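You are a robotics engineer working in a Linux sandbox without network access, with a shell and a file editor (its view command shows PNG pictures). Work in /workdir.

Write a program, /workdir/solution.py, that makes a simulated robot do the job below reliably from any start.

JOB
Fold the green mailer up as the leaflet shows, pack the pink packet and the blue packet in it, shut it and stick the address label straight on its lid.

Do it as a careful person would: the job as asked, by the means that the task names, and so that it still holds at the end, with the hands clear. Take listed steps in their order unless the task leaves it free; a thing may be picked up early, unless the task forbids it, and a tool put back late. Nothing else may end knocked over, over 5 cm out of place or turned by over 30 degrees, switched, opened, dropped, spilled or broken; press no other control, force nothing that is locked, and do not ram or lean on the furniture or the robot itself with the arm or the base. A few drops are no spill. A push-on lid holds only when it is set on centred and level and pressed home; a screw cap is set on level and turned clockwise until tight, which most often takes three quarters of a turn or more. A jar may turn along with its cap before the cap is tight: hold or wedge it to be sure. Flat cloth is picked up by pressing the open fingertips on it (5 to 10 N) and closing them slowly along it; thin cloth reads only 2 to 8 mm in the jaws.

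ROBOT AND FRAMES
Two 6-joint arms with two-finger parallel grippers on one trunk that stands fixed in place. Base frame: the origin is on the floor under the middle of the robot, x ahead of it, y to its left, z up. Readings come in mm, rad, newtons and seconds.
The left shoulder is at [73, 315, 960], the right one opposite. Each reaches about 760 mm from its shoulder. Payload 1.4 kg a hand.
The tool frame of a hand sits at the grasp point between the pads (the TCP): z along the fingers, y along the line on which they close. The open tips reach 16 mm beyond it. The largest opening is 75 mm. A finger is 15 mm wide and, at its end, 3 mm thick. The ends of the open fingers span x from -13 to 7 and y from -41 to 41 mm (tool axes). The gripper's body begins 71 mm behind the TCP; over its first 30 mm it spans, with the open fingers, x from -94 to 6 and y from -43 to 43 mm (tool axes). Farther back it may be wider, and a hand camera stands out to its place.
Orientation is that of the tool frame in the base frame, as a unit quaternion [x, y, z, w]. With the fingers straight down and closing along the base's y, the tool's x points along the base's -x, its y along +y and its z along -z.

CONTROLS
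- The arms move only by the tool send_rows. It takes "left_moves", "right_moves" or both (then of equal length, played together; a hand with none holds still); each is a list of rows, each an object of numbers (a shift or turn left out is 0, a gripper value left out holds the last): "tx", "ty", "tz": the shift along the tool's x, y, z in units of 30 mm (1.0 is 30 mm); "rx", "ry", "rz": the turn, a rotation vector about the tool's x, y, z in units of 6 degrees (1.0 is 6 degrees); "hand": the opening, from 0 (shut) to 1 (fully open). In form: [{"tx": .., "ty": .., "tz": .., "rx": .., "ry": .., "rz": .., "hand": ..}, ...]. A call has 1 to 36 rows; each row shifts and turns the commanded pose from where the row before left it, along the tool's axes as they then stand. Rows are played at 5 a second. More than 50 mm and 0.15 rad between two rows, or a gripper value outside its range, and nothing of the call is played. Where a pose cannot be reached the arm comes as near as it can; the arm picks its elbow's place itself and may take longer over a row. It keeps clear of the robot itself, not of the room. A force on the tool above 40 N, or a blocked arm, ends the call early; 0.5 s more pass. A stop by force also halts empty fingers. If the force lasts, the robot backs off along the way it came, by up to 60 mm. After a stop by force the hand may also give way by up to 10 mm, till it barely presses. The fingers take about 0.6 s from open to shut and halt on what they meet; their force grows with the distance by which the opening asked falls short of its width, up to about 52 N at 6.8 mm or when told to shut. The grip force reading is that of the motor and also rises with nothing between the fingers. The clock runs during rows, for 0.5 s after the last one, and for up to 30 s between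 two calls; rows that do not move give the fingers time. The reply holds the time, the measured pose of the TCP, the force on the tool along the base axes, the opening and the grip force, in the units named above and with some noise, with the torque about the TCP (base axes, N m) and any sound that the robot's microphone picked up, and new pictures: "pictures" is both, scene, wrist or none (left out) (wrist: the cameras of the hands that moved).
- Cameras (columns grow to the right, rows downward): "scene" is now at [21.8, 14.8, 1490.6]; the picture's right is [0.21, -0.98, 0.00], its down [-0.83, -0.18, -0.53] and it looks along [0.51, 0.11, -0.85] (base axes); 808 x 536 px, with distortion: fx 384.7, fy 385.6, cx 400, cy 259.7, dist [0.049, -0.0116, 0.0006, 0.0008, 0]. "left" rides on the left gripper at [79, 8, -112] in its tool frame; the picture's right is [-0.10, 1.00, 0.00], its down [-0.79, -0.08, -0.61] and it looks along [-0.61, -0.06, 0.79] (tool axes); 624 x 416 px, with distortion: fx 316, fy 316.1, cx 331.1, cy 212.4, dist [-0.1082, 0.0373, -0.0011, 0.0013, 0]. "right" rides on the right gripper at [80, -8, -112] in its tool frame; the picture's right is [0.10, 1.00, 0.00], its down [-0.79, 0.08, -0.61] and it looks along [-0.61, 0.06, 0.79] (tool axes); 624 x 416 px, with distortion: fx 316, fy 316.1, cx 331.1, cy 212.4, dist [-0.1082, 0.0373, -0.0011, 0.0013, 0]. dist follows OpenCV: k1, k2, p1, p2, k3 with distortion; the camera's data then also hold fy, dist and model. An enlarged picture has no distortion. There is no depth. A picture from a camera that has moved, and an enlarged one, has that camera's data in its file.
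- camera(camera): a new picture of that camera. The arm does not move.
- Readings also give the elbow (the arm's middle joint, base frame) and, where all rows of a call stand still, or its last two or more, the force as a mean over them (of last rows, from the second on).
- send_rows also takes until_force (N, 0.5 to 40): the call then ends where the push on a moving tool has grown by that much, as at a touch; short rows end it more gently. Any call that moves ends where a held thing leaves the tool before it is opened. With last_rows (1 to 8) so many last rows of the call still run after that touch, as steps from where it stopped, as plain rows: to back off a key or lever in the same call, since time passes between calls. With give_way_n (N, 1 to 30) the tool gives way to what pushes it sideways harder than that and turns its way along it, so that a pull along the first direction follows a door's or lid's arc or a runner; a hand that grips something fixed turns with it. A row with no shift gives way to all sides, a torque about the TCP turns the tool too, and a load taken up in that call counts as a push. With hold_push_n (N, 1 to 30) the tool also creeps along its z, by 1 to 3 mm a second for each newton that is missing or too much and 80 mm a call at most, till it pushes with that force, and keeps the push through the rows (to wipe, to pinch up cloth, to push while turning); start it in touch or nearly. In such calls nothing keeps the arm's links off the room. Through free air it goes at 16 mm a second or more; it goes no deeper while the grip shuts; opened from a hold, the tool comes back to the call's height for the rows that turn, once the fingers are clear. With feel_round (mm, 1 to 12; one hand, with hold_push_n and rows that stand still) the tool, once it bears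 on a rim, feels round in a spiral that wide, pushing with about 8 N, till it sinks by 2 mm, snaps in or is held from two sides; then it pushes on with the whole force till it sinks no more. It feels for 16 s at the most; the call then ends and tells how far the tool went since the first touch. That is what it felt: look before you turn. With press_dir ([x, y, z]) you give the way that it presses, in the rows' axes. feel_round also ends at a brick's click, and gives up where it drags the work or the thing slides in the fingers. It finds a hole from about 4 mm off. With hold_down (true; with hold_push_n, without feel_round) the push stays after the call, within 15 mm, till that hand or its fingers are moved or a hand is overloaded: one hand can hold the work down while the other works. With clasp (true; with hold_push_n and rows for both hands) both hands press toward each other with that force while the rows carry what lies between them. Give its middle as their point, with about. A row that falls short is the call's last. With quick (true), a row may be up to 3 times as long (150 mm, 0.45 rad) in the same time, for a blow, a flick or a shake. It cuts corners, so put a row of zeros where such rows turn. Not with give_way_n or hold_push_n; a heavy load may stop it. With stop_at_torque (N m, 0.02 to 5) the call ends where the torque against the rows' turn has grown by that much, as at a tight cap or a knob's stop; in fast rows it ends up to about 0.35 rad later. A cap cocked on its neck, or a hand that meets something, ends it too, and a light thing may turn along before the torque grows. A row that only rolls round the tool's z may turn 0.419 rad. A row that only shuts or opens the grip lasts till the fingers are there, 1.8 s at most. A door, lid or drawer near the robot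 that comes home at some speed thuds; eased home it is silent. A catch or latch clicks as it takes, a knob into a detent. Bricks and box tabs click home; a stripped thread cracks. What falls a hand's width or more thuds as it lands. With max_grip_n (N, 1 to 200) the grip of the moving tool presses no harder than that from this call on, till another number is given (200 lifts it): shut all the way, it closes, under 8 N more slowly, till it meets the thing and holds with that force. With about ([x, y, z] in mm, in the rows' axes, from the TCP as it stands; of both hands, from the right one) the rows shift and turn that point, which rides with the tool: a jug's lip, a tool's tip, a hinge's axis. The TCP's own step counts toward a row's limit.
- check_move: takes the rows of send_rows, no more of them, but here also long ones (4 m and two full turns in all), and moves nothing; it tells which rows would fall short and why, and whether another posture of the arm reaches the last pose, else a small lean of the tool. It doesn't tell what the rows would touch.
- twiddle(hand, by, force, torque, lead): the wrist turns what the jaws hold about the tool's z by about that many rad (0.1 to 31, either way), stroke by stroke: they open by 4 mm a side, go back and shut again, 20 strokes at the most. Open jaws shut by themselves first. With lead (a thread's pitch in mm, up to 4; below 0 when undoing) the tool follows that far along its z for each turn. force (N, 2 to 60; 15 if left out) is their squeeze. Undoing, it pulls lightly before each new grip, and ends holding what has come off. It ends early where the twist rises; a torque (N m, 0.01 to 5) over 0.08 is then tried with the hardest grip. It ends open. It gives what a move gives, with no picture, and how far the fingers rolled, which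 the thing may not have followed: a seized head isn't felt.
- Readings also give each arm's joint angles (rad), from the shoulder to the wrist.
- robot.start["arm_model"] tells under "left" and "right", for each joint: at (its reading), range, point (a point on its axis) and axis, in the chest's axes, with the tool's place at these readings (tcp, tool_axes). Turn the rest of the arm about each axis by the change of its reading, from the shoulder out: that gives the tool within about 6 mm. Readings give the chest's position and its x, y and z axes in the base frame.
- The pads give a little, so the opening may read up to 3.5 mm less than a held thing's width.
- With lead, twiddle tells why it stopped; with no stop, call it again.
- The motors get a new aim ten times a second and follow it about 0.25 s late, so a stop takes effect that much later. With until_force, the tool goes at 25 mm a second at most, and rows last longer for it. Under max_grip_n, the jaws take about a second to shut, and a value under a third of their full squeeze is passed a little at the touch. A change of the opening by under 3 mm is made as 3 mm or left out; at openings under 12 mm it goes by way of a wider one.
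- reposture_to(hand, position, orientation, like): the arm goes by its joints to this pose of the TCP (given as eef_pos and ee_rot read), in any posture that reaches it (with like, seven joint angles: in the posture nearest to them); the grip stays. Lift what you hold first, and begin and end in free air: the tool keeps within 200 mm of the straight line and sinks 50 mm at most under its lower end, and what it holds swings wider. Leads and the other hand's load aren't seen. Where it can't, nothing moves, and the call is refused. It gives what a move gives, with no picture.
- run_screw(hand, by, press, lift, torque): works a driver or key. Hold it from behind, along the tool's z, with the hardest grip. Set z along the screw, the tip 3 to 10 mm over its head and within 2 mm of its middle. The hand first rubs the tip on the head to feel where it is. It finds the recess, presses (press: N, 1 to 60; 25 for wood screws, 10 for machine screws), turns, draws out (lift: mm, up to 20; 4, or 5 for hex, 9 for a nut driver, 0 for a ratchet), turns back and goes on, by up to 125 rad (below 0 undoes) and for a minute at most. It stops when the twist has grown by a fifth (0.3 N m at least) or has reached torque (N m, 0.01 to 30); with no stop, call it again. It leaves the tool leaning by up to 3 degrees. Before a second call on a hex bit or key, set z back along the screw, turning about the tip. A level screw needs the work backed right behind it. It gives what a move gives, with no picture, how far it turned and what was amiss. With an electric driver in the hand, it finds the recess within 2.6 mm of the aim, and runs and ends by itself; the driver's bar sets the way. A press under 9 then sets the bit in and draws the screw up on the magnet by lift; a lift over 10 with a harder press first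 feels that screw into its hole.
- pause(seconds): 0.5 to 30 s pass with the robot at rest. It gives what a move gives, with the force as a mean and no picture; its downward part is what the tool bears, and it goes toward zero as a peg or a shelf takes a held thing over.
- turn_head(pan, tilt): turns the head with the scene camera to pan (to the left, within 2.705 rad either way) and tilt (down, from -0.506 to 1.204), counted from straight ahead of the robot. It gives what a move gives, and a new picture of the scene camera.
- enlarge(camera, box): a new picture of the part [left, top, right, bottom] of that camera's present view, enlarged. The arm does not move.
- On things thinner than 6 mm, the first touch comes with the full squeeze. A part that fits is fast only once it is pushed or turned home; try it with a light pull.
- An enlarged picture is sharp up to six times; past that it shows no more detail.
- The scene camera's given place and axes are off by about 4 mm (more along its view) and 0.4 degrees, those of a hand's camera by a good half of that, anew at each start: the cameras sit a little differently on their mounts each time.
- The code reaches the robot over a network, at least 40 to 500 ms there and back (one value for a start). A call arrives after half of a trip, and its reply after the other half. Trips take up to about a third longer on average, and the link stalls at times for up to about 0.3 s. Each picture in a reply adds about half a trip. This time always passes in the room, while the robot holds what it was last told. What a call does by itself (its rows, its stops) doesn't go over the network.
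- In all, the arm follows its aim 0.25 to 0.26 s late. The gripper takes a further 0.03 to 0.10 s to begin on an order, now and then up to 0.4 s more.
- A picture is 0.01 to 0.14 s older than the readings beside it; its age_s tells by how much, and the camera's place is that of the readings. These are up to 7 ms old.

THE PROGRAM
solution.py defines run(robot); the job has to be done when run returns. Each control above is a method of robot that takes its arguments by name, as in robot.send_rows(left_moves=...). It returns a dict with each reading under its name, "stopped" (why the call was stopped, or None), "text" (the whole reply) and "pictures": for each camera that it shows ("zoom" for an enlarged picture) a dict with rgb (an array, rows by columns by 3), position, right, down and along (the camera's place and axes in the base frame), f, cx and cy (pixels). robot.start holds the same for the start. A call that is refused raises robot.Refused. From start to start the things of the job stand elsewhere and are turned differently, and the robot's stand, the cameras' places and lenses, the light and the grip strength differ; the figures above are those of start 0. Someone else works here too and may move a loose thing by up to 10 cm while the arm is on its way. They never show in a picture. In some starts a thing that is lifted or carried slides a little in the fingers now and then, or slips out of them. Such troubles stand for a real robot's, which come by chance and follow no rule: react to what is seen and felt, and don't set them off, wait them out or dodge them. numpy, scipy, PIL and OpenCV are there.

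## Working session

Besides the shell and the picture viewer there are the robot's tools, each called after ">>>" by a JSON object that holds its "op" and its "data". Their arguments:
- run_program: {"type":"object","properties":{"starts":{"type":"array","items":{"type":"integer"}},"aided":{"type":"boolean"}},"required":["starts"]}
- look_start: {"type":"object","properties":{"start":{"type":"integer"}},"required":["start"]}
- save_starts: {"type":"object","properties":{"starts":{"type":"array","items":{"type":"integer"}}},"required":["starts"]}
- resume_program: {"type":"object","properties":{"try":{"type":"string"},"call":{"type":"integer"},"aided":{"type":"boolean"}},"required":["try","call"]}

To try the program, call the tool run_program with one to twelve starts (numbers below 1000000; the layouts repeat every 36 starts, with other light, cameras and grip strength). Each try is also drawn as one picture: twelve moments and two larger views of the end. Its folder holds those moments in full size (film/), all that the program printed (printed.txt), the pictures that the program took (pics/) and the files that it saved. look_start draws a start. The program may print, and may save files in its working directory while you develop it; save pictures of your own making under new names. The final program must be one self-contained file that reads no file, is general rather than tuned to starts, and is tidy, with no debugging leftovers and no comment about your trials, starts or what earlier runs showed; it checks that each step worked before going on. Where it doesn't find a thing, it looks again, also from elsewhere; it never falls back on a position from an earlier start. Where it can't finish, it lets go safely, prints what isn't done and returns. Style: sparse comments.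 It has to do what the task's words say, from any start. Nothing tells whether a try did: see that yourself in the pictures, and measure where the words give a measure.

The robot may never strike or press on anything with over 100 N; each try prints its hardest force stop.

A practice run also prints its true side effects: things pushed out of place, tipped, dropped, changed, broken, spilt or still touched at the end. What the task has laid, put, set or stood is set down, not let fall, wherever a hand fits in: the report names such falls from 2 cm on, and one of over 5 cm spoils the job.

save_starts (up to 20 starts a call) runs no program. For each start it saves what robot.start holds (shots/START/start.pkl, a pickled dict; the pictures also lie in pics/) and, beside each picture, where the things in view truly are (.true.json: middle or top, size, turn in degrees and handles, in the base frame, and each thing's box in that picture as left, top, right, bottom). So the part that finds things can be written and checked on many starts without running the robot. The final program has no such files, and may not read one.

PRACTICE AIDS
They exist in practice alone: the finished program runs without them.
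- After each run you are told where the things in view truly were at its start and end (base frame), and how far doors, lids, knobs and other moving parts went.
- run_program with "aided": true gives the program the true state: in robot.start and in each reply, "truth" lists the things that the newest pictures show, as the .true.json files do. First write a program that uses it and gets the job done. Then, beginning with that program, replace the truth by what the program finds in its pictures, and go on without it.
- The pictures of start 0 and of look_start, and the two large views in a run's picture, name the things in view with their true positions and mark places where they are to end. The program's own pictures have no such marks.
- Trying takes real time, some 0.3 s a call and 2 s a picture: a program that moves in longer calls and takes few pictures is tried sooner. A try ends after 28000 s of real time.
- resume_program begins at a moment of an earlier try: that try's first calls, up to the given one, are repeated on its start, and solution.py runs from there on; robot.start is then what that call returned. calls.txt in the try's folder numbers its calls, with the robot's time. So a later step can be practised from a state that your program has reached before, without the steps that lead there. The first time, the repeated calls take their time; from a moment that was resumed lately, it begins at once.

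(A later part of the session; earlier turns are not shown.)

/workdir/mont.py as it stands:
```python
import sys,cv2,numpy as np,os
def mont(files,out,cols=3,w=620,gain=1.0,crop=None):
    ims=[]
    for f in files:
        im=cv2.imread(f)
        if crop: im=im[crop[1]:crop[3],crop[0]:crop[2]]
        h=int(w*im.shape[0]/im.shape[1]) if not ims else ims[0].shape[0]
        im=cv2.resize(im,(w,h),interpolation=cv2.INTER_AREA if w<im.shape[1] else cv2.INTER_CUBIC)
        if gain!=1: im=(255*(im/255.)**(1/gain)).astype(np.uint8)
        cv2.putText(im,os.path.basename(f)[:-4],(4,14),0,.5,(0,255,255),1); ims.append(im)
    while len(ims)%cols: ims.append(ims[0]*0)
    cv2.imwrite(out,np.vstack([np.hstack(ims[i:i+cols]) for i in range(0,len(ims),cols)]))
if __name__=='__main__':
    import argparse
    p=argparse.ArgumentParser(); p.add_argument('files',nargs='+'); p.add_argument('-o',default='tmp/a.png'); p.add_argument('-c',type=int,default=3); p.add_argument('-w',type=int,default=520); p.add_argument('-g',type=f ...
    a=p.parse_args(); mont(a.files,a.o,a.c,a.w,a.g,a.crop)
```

```bash
cd /workdir && sed -n 1,12p src/fold.py; sed -n '/def stand_back/,$p' src/fold.py
```

```text
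def rested(place, angles):
    return shifted(place, UP * (TABLE + CARD / 2 - apply(place, card_points(tuple(angles.items())))[:, 2].min()))


def side_wall(side):
    return ("base", *((part, side) for part in ("outer", "top", "inner", "front ear", "back ear")))


PIN = [(20, -10, 45), (35, 15, 55), (0, -40, 30), (90, -20, 130)]
# The three crease angles of a side wall; the hand's lean and opening; its push on the card and toward the box.
ROLL = [(40, 0, 0, 55, 0, 0.8, 0), (58, 2, 1, 55, 0, 1.3, 0), (76, 3, 2, 55, 0, 1.5, 0), (90, 6, 5, 55, 0, 2.2, 0),
        (91, 8, 7, 55, 70, 2.3, 0), (92, 18, 15, 50, 70, 3.2, 0), (89, 30, 25, 45, 70, 3.4, -0.5), (85, 42, 35, 40, 70, 3.6, -0.3),
    def stand_back(self):
        """Draw the back wall upright by one of its ears, so that they lie low enough for the side walls to fold over them."""
        def drawn(angle, push, side, slant):
            ear = "back ear", side
            pose = self.place @ panel_pose(ear, {**self.angles, "back": angle}) @ gripping(side * 113, 97, -90 - side * slant, -side)
            return self.stage({self.hand(side): Touch(pose, force=-push * UP, on=(ear,))}, {"back": angle})

        def stages(*grip):
            first = drawn(start, 0, *grip)
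            return [first._replace(hands={arm: t._replace(opening=30) for arm, t in first.hands.items()}), drawn(91, 3, *grip)]

        start = self.angles["back"]
        open_sides = [(side,) for side in (1, -1) if self.angles["top", side] < 20]
        grip = self.prepare("stand the back wall up", stages, [(25, 5, 45)], ways=open_sides)
        (arm, first), = drawn(start, 0, *grip).hands.items()
        self.grasp(arm, first, -55 * first.pose[:3, 2], 30, self.glance)
        self.glide(drawn(91, 3, *grip).hands, rows=6)
        self.snap("stood", arm.name)
        self.angles["back"] = 89
        self.leave(arm, -55 * arm.goal[:3, 2], 24)

    def roll_side(self, side):
        """Raise a side flap and roll it over the ears; one that is curled already is first stood up by the outer finger."""
        arm = self.hand(side)
        outer, top, inner = (("outer", side), ("top", side), ("inner", side))
        curled = self.angles[top] + self.angles[inner] > 55

        def rolled(wall, strip, fold, lean, opening, push, inward, v, back, *pin):
            angles, R = {outer: wall, top: strip, inner: fold}, leaning(lean, back, 0, side)
            if push is None:
                touch = self.nudging(angles, outer, v, 25, R, opening, -side)
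            else:
                touch = self.nudging(angles, inner, v, 22, R, opening, side, 1 + (strip > 25))
                touch = touch._replace(force=push * touch.axes[0] - inward * side * self.place[:3, 0])
            return self.stage({arm: touch._replace(on=(outer, top, inner)), **self.pinning(-side, *pin)}, angles)

        def stages(*settings):
            first, *later = (rolled(*course[i], *settings) for i in (0, len(course) // 3, -5, -3, -1))
            holder, (v, back) = self.pinning(-side, *settings[2:]), settings[:2]
            locking = self.squeezing(side, v, back, 22, 4), backed(self.seating(side, 0), 12 * UP, force=-28 * UP)
            later += [self.stage({arm: touch, **holder}, dict.fromkeys((outer, top, inner), 90)) for touch in locking]
            return [self.stage({arm: backed(first.hands[arm], away - 8 * first.hands[arm].axes[0]), **holder}), *later]

        start, away = [self.angles[part] for part in (outer, top, inner)], 32 * side * self.place[:3, 0]
        if curled:
            course = [(wall, *start[1:], 55, 72, None, 0) for wall in np.linspace(min(start[0], 70), 88, 5)] + ROLL[8:]
        else:
            course = [(*start, 55, 0, 0, 0)]
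            course += [(state[0], *np.maximum(state[1:3], start[1:]), *state[3:]) for state in ROLL if state[0] > min(start[0] + 5, 80)]
        settings = self.prepare("roll a side wall", stages, [(19, 12, 25), (-25, -45, -5)] + PIN)
        self.press(self.pinning(-side, *settings[2:]))
        self.glance()
        steps = [{arm: rolled(*state, *settings).hands[arm]} for state in course]
        self.approach(arm, backed(steps[0][arm], -8 * steps[0][arm].axes[0]), away)
        upright = 5 if curled else -7
        self.guide(steps[1:upright], limit=1)
        self.snap("up", arm.name)
        self.guide(steps[upright:-3], limit=3)
        self.snap("over", arm.name)
        self.guide(steps[-3:], limit=3)
        self.snap("rolled", arm.name)
        self.lock_side(side, *settings[:2])
        self.angles.update({outer: 90, top: 90, inner: 90, ("front ear", side): 90, ("back ear", side): 90})
        if self.locked(-side):
            self.angles.update(front=90, back=90)
        self.rest(arm)
        self.leave(self.hand(-side), 70 * UP)

    def locked(self, side):
        return self.angles["inner", side] == 90

    def squeezing(self, side, v, back, lean, lift):
        pose = self.place @ posed(leaning(lean, back, 0, side), [side * 90, v, 26], TIP - [0, side * 4.5, 0])
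        return Touch(pose, 0, lift * UP, on=side_wall(side))

    def seating(self, side, push, opening=0):
        return Touch(self.place @ posed(leaning(0, -49, 0, side), [side * 85.5, -44, 67], PALM), opening, -push * UP, PALM, side_wall(side))

    def lock_side(self, side, v, back):
        """Squeeze the rolled flap into a double wall, ease its tabs over the floor, and press them home with the palm."""
        arm, level = self.hand(side), self.squeezing(side, v, back, 0, -1)
        self.clicks = 0
        self.glide({arm: level}, rows=6)
        for lean in (16, 22, 28):
            self.glide({arm: self.squeezing(side, v, back, lean, 4)}, {arm: level}, rows=5)
            if arm.opening < 11:
                break
        self.snap("squeezed", arm.name)
        if not 6 < arm.opening < 12:
            raise Failed("a side wall does not close")
        self.hold(arm, 3, 0, max_grip_n=9)
        self.glide({arm: self.seating(side, 10)}, rows=8)
        for push in (18, 23, 27, 30):
            self.glide({arm: self.seating(side, push)}, rows=3)
            self.noted("seat", push, arm.miss(PALM), arm.force)
            if self.clicks > 1:
                break
        self.snap("clicked", arm.name)
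        self.glide({arm: self.seating(side, 22, 14)}, {arm: self.seating(side, 22, 20)}, {arm: self.seating(side, 0, 20)}, rows=3)
        self.glide({arm: backed(self.seating(side, 0, 20), 75 * UP)}, max_grip_n=200)
        if not self.clicks:
            raise Failed("the tabs of a side wall did not click")
```

```bash
cd /workdir && sed -n 13,15p src/fold.py; ls runs/101_start362/pics | grep png | tail -24 | tr '\n' ' '; ls runs/101_start362/film; python3 mont.py $(ls runs/101_start362/pics/*.png | tail -16 | head -12) -c 4 -w 430
```

```text
        (83, 54, 45, 34, 68, 3.8, 0), (83, 63, 55, 26, 60, 4.0, 1), (84, 70, 65, 18, 50, 4.0, 2.5), (86, 76, 72, 10, 38, 4.0, 3.5)]


381_zoom.png 405_zoom.png 407_zoom.png 417_zoom.png 419_zoom.png 430_zoom.png 433_zoom.png 440_zoom.png 444_zoom.png 481_zoom.png 484_zoom.png 493_zoom.png 495_zoom.png 504_zoom.png 511_zoom.png 549_zoom.png 555_zoom.png 576_zoom.png 581_zoom.png 617_zoom.png 622_zoom.png 661_zoom.png 665_zoom.png 702_zoom.png 00_0s.png
01_39s.png
02_88s.png
03_129s.png
04_191s.png
05_279s.png
06_442s.png
07_616s.png
08_767s.png
09_903s.png
10_1110s.png
11_1283s.png
```

View /workdir/tmp/a.png

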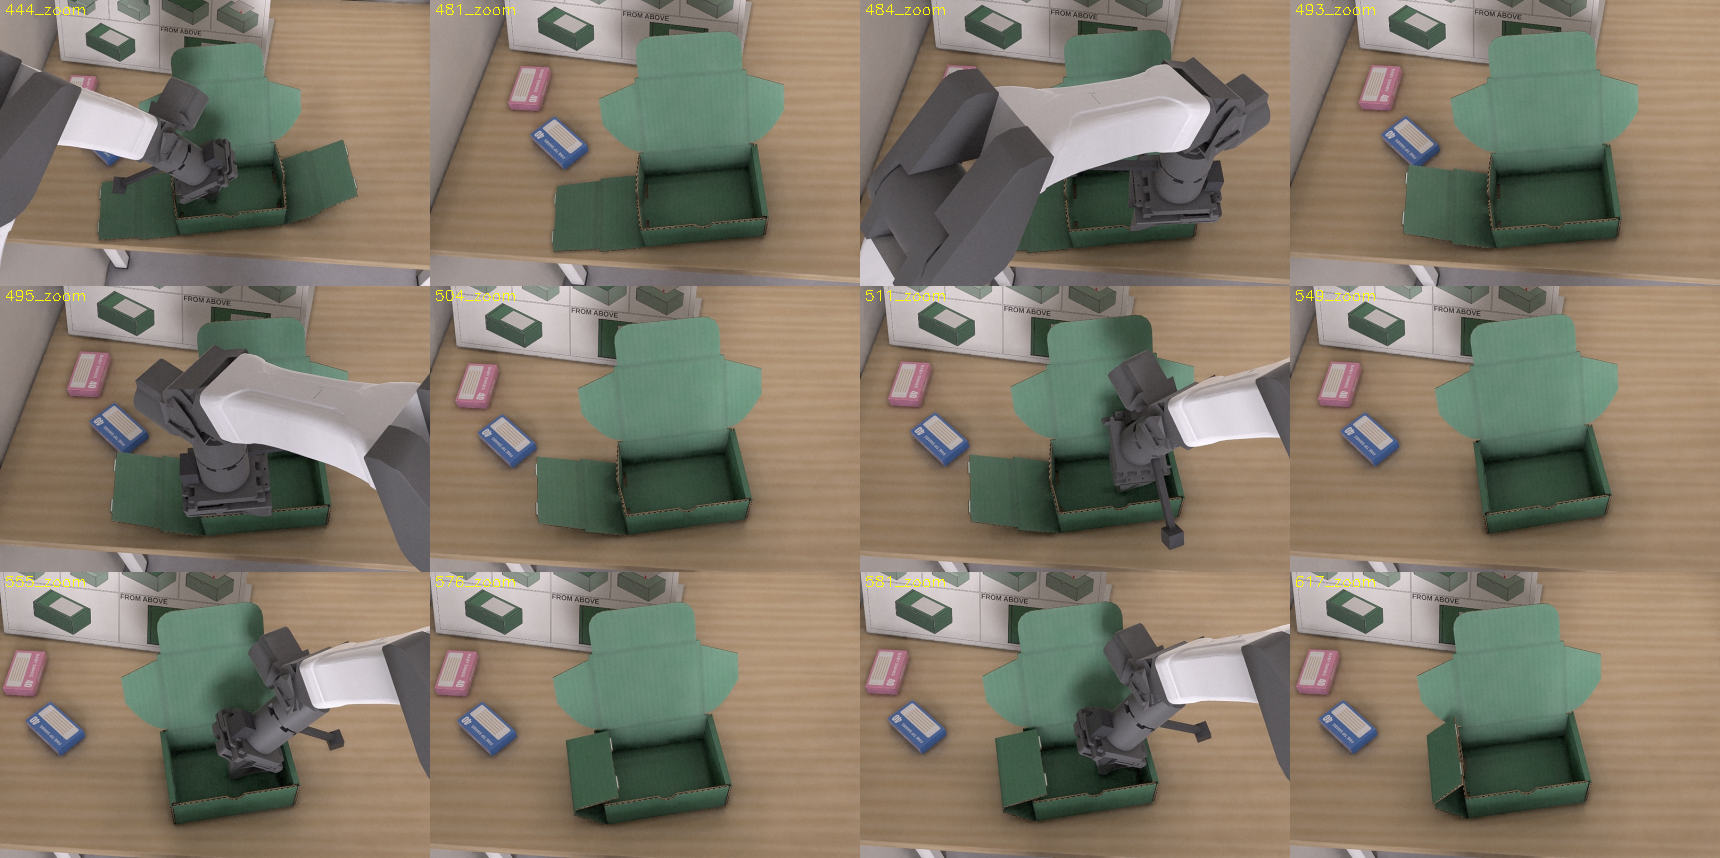

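```bash
cd /workdir && grep -n -B14 -A42 "stopped in row 8" runs/100_start115/log.txt | cut -c1-150 | cut -d- -f2-; sed -n '462,506p' runs/101_start362/calls.txt | awk '{printf "%s:%s:%s ", $1,$2,substr($4,1,4)}'
```

```text
     l miss [-1.   2.2 -3. ] F [ 3.8  0.  -0. ] extra [-1.9 -0. ] read [0.4 0.4 1.1]
     l miss [-1.4  2.5 -3.1] F [ 3.8  0.  -0. ] extra [-2.1 -0.5] read [0.3 1.2 1.7]
     l miss [-1.3  4.3 -3. ] F [ 3.8  0.  -0. ] extra [-2.4 -0.6] read [1.1 0.3 0.1]
     l miss [-4.8  1.6 -0.9] F [ 3.6  0.9 -0. ] extra [-0.8  0.2] read [2.1 2.7 2.1]
     l miss [-2.7  1.4 -0.5] F [ 3.6  0.9 -0. ] extra [-1.2  0.4] read [1.4 2.3 1.6]
     l miss [ 7.5 -2.4  0.3] F [2.4 1.9 0. ] extra [-0.   0.1] read [0.9 1.8 2.7]
     l miss [ 5.9 -1.2  0.6] F [2.4 1.9 0. ] extra [ 0.9 -0.1] read [1.9 0.8 1. ]
     l miss [ 3.5 -1.   0.6] F [2.4 1.9 0. ] extra [ 1.4 -0.2] read [2.9 1.  0.3]
     l miss [-1.7 -3.1 -0.3] F [1.2 2.1 0. ] extra [ 1.1 -0.8] read [1.5 1.6 1.2]
     l miss [-2.3 -3.1 -0.7] F [1.2 2.1 0. ] extra [ 0.8 -1.3] read [1.6 0.2 1. ]
     l miss [-1.4 -2.9 -0.7] F [1.2 2.1 0. ] extra [ 0.5 -1.8] read [ 1.5 -0.2  2. ]
     l miss [-1.5 -3.1 -0.9] F [1.2 2.1 0. ] extra [ 0.3 -2.4] read [ 0.2 -0.4 -0.6]
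     l miss [-1.3 -3.6 -1.4] F [1.2 2.1 0. ] extra [ 0. -3.] read [ 0.1 -1.1  2.7]
     l miss [-0.4 -2.2 -0.8] F [1.2 2.1 0. ] extra [-0. -3.] read [ 0.1 -1.   0.6]
283:!! 1057.1 stopped in row 8 (right hand): the force on the tool passed its limit at 40 N (the readings are from after the stop); the commanded pose
FAILED a hand was stopped
* s076 failed [428, 21, 757] -121 tilt 10 Li=107 Lt=73 open [8.7, 0.0]
  look s077 389 4 [434, 20, 740] -120 true [430, 22, 741] -120 Lfe=90(76) Lt=77(114)
== 16 lock the left side | call 531 t 1074.0 real 1838 cpu 62
  plan roll a side wall [19, -21, 2, 19, -20, 2] {}
  glance s078 276 7 [434, 20, 740] -120 true [430, 22, 741] -120 Lbe=90(77) Lfe=90(77) Li=101(0)
     l miss [5.8 1.3 0.7] F [-0.7 -0.1 -0. ] extra [0.9] read [2.8 0.3 2.5]
     l miss [1.3 1.7 0.4] F [-0.7 -0.1 -0. ] extra [1.] read [ 2.  -0.   1.3]
     l miss [-0.6  4.6 -2.5] F [-0.5 -0.  -0. ] extra [0.9] read [2.2 0.4 2.3]
     l miss [-1.7  6.7 -4.7] F [-0.3 -0.  -0. ] extra [0.6] read [1.2 0.1 2.7]
     l miss [-0.2  8.4 -7.4] F [-0. -0. -0.] extra [0.6] read [1.1 1.2 3. ]
     l miss [-23.    7.3  -7.8] F [ 3.8  0.  -0. ] extra [-3.   0.6] read [-1.7  1.7  4.4]
     l miss [-7.4  1.9 -7.5] F [ 3.8  0.  -0. ] extra [-3.   0.7] read [-1.1  1.4  5. ]
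     l miss [-8.3  0.6 -8.3] F [ 3.8  0.  -0. ] extra [-3.   0.5] read [-0.2  1.   2.5]
     l miss [-9.   1.8 -8.5] F [ 3.8  0.  -0. ] extra [-3.   0.5] read [-1.1  0.5  1.4]
     l miss [-8.6  1.9 -8.4] F [ 3.8  0.  -0. ] extra [-3.   0.6] read [-0.   0.5  2. ]
     l miss [-8.6  1.9 -8.4] F [ 3.8  0.  -0. ] extra [-3.   0.6] read [-1.3  0.9  1.8]
     l miss [-22.5   2.4  -8.7] F [ 3.6  0.9 -0. ] extra [-3.  -0.3] read [-1.2  0.9  2.8]
     l miss [-9.3 -0.7 -9.2] F [ 3.6  0.9 -0. ] extra [-3.  -0.7] read [-2.2  0.4  1.9]
     l miss [-9.6  0.1 -9.2] F [ 3.6  0.9 -0. ] extra [-3. -1.] read [-0.7 -0.2  1.1]
     l miss [-0.2 -5.9 -8. ] F [ 2.4  1.9 -0. ] extra [-3.  -2.2] read [-1.1 -0.2  3.5]
     l miss [ 0.4 -2.2 -5.1] F [ 2.4  1.9 -0. ] extra [-3.  -2.6] read [-0.6 -0.5  2.6]
     l miss [ 7.7 -0.2 -2.4] F [1.2 2.1 0. ] extra [-1.8 -2.5] read [-0.5  0.   3. ]
     l miss [ 3.6  2.4 -2.5] F [1.2 2.1 0. ] extra [-1.2 -2. ] read [ 2.   0.3 -3.7]
     l miss [ 1.1  0.8 -2.4] F [1.2 2.1 0. ] extra [-1.  -1.8] read [-0.2  0.1 -2.1]
!! 1118.1 heard: click, click
  seat 18 [-2.  1. -4.] [-3.  1. 19.]
  look s079 371 13 [436, 23, 740] -120 true [432, 25, 741] -120 
== 17 pack the pink packet | call 572 t 1145.6 real 1967 cpu 65
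  look s080 370 14 [436, 23, 740] -120 true [432, 25, 741] -120 
  find s081 pink [337, 315, 747] 6 1.56 true [332, 316, 749] -174
  find s082 pink [336, 315, 747] 5 1.59 true [332, 316, 749] -174
  plan carry the pink packet [-1, 0, 0, 19, 13, 3, 35] {}
  hover s083 pink [338, 313, 747] 6 1.43 true [332, 316, 749] -174
  set [ 1. -1.  0.]
  find s084 pink [421, -9, 757] -30 1.13 true [415, -5, 752] 150
  look s085 358 12 [436, 23, 740] -120 true [432, 25, 741] -120 
  look s086 369 15 [436, 23, 740] -120 true [432, 25, 741] -120 
== 18 pack the blue packet | call 599 t 1185.6 real 2030 cpu 67
  look s087 370 14 [436, 23, 740] -120 true [432, 25, 741] -120 
  find s088 blue [502, 283, 749] 90 1.49 true [498, 286, 749] -90
  find s089 blue [501, 283, 749] 90 1.53 true [498, 286, 749] -90
462:974.2:send 463:975.6:send 464:977.0:send 465:978.4:send 466:979.7:send 467:982.9:send 468:983.8:send 469:985.0:send 470:986.1:send 471:987.3:send 472:988.3:send 473:989.9:send 474:990.9:send 475:991.9:send 476:993.0:send 477:993.9:send 478:994.9:send 479:996.5:send 480:997.6:send 481:998.8:send 482:999.8:send 483:1000.7:send 484:1001.8:send 485:1002.7:send 486:1004.9:send 487:1007.6:send 488:1008.7:send 489:1009.7:repo 490:1012.0:send 491:1013.0:repo 492:1015.3:send 493:1019.3:send 494:1023.7:send 495:1024.0:enla 496:1031.5:send 497:1033.2:send 498:1034.2:send 499:1035.2:send 500:1036.8:send 501:1037.0:enla 502:1042.6:send 503:1044.1:send 504:1045.2:send 505:1046.1:send 506:1047.2:send 
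```

```bash
cd /workdir && cat > tmp/lockstat.py <<'E'
import glob,re
n=0
for f in sorted(glob.glob('runs/09[1-6]_start*/log.txt')+glob.glob('runs/100_start*/log.txt')):
    L=open(f).read().split('\n')
    for i,l in enumerate(L):
        if l.startswith('==') and 'lock the' in l:
            seg=[]
            for m in L[i+1:]:
                if m.startswith('=='): break
                seg.append(m)
            n+=1
            seats=[m for m in seg if m.startswith('  seat')]
            ev=[m[:60] for m in seg if m.startswith(('FAILED','!!')) and 'click, click' not in m]
            k=[j for j,m in enumerate(seg) if 'click, click' in m]
            before=sum(m.startswith('  seat') for m in seg[:k[0]]) if k else -1
            if ev or len(seats)>3: print(f[5:-8],l[3:28],before,len(seats),seats[-1:] ,ev)
            else: print(before,len(seats),end=' | ')
print(n)
E
python3 tmp/lockstat.py | cut -c1-420
```

```text
0 1 | 0 1 | 0 1 | 0 1 | 091_start41 13 lock the right side |  -1 0 [] ['FAILED there is no room to roll a side wall']
091_start41 14 lock the right side |  -1 0 [] ['!! 1170.3 stopped in row 2 (right hand): the force on the to', 'FAILED a hand was stopped']
091_start41 15 lock the right side |  -1 0 [] ['!! 1217.8 stopped in row 1 (right hand): the force on the to', 'FAILED a hand is blocked']
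091_start41 16 lock the right side |  -1 0 [] ['FAILED the card does not follow the hand']
0 1 | 0 1 | 0 1 | 0 1 | 091_start45 11 lock the right side |  -1 0 [] ['FAILED a side wall does not close']
0 1 | 0 1 | 0 1 | 0 1 | 0 1 | 0 1 | 0 1 | 0 1 | 091_start65 12 lock the right side |  -1 0 [] ['FAILED the card does not follow the hand']
0 1 | 0 1 | 0 1 | 0 1 | 092_start119 11 lock the right side |  3 4 ['  seat 30 [8. 2. 3.] [-1. -0. 29.]'] []
0 1 | 0 1 | 0 1 | 0 1 | 0 1 | 0 1 | 0 1 | 0 1 | 0 1 | 0 1 | 0 1 | 0 1 | 0 1 | 0 1 | 0 1 | 0 1 | 0 1 | 0 1 | 0 1 | 0 1 | 0 1 | 0 1 | 0 1 | 0 1 | 0 1 | 0 1 | 0 1 | 0 1 | 0 1 | 0 1 | 0 1 | 095_start57 16 lock the right side |  4 4 ['  seat 30 [4. 3. 0.] [-5. -1. 35.]'] []
0 1 | 0 1 | 0 1 | 0 1 | 0 1 | 0 1 | 0 1 | 0 1 | 0 1 | 0 1 | 0 1 | 0 1 | 0 1 | 0 1 | 0 1 | 0 1 | 0 1 | 0 1 | 0 1 | 0 1 | 0 1 | 0 1 | 0 1 | 0 1 | 0 1 | 0 1 | 0 1 | 0 1 | 0 1 | 0 1 | 0 1 | 0 1 | 0 1 | 0 1 | 0 1 | 0 1 | 0 1 | 0 1 | 0 1 | 2 3 | 0 1 | 0 1 | 100_start115 15 lock the left side | c -1 0 [] ['!! 1057.1 stopped in row 8 (right hand): the force on the to', 'FAILED a hand was stopped']
0 1 | 1 2 | 0 1 | 0 1 | 0 1 | 0 1 | 0 1 | 0 1 | 0 1 | 0 1 | 0 1 | 0 1 | 0 1 | 0 1 | 0 1 | 0 1 | 0 1 | 0 1 | 0 1 | 121
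```

```bash
cd /workdir && ls && cmp solution.py tmp/final_v1.py && echo same && wc -l src/*.py
```

```text
build.py
calib0.py
calib1.py
calib2.py
calib3.py
calib4.py
calib5.py
ck.py
dry.py
dryall.sh
ed.py
final.py
fit25.py
gen_cal.py
kin.py
last.sh
lib.py
mont.py
pics
rect.py
rep.sh
runs
scan.py
shots
show.sh
solution.py
src
start0
stiff.py
sum.sh
summ.py
tmp
same
   220 src/arrange.py
    79 src/blank.py
     5 src/cal25.py
   352 src/core.py
    74 src/dev.py
    79 src/dev2.py
   107 src/dev3.py
    15 src/e1.py
    44 src/e10.py
    23 src/e11.py
    52 src/e12.py
    20 src/e2.py
    22 src/e3.py
    29 src/e4.py
    57 src/e5.py
    13 src/e6.py
    35 src/e7.py
    18 src/e8.py
    23 src/e9.py
    82 src/ex.py
    14 src/f1.py
   353 src/fold.py
    21 src/g1.py
     6 src/g2.py
    30 src/g3.py
    21 src/h1.py
    20 src/h2.py
    20 src/k1.py
   113 src/label.py
   211 src/lid.py
    79 src/main.py
   184 src/mover.py
    98 src/pack.py
   102 src/plan.py
    63 src/shape.py
   247 src/sight.py
   234 src/survey.py
    39 src/t0.py
     1 src/x1.py
    19 src/x2.py
  3224 total
```

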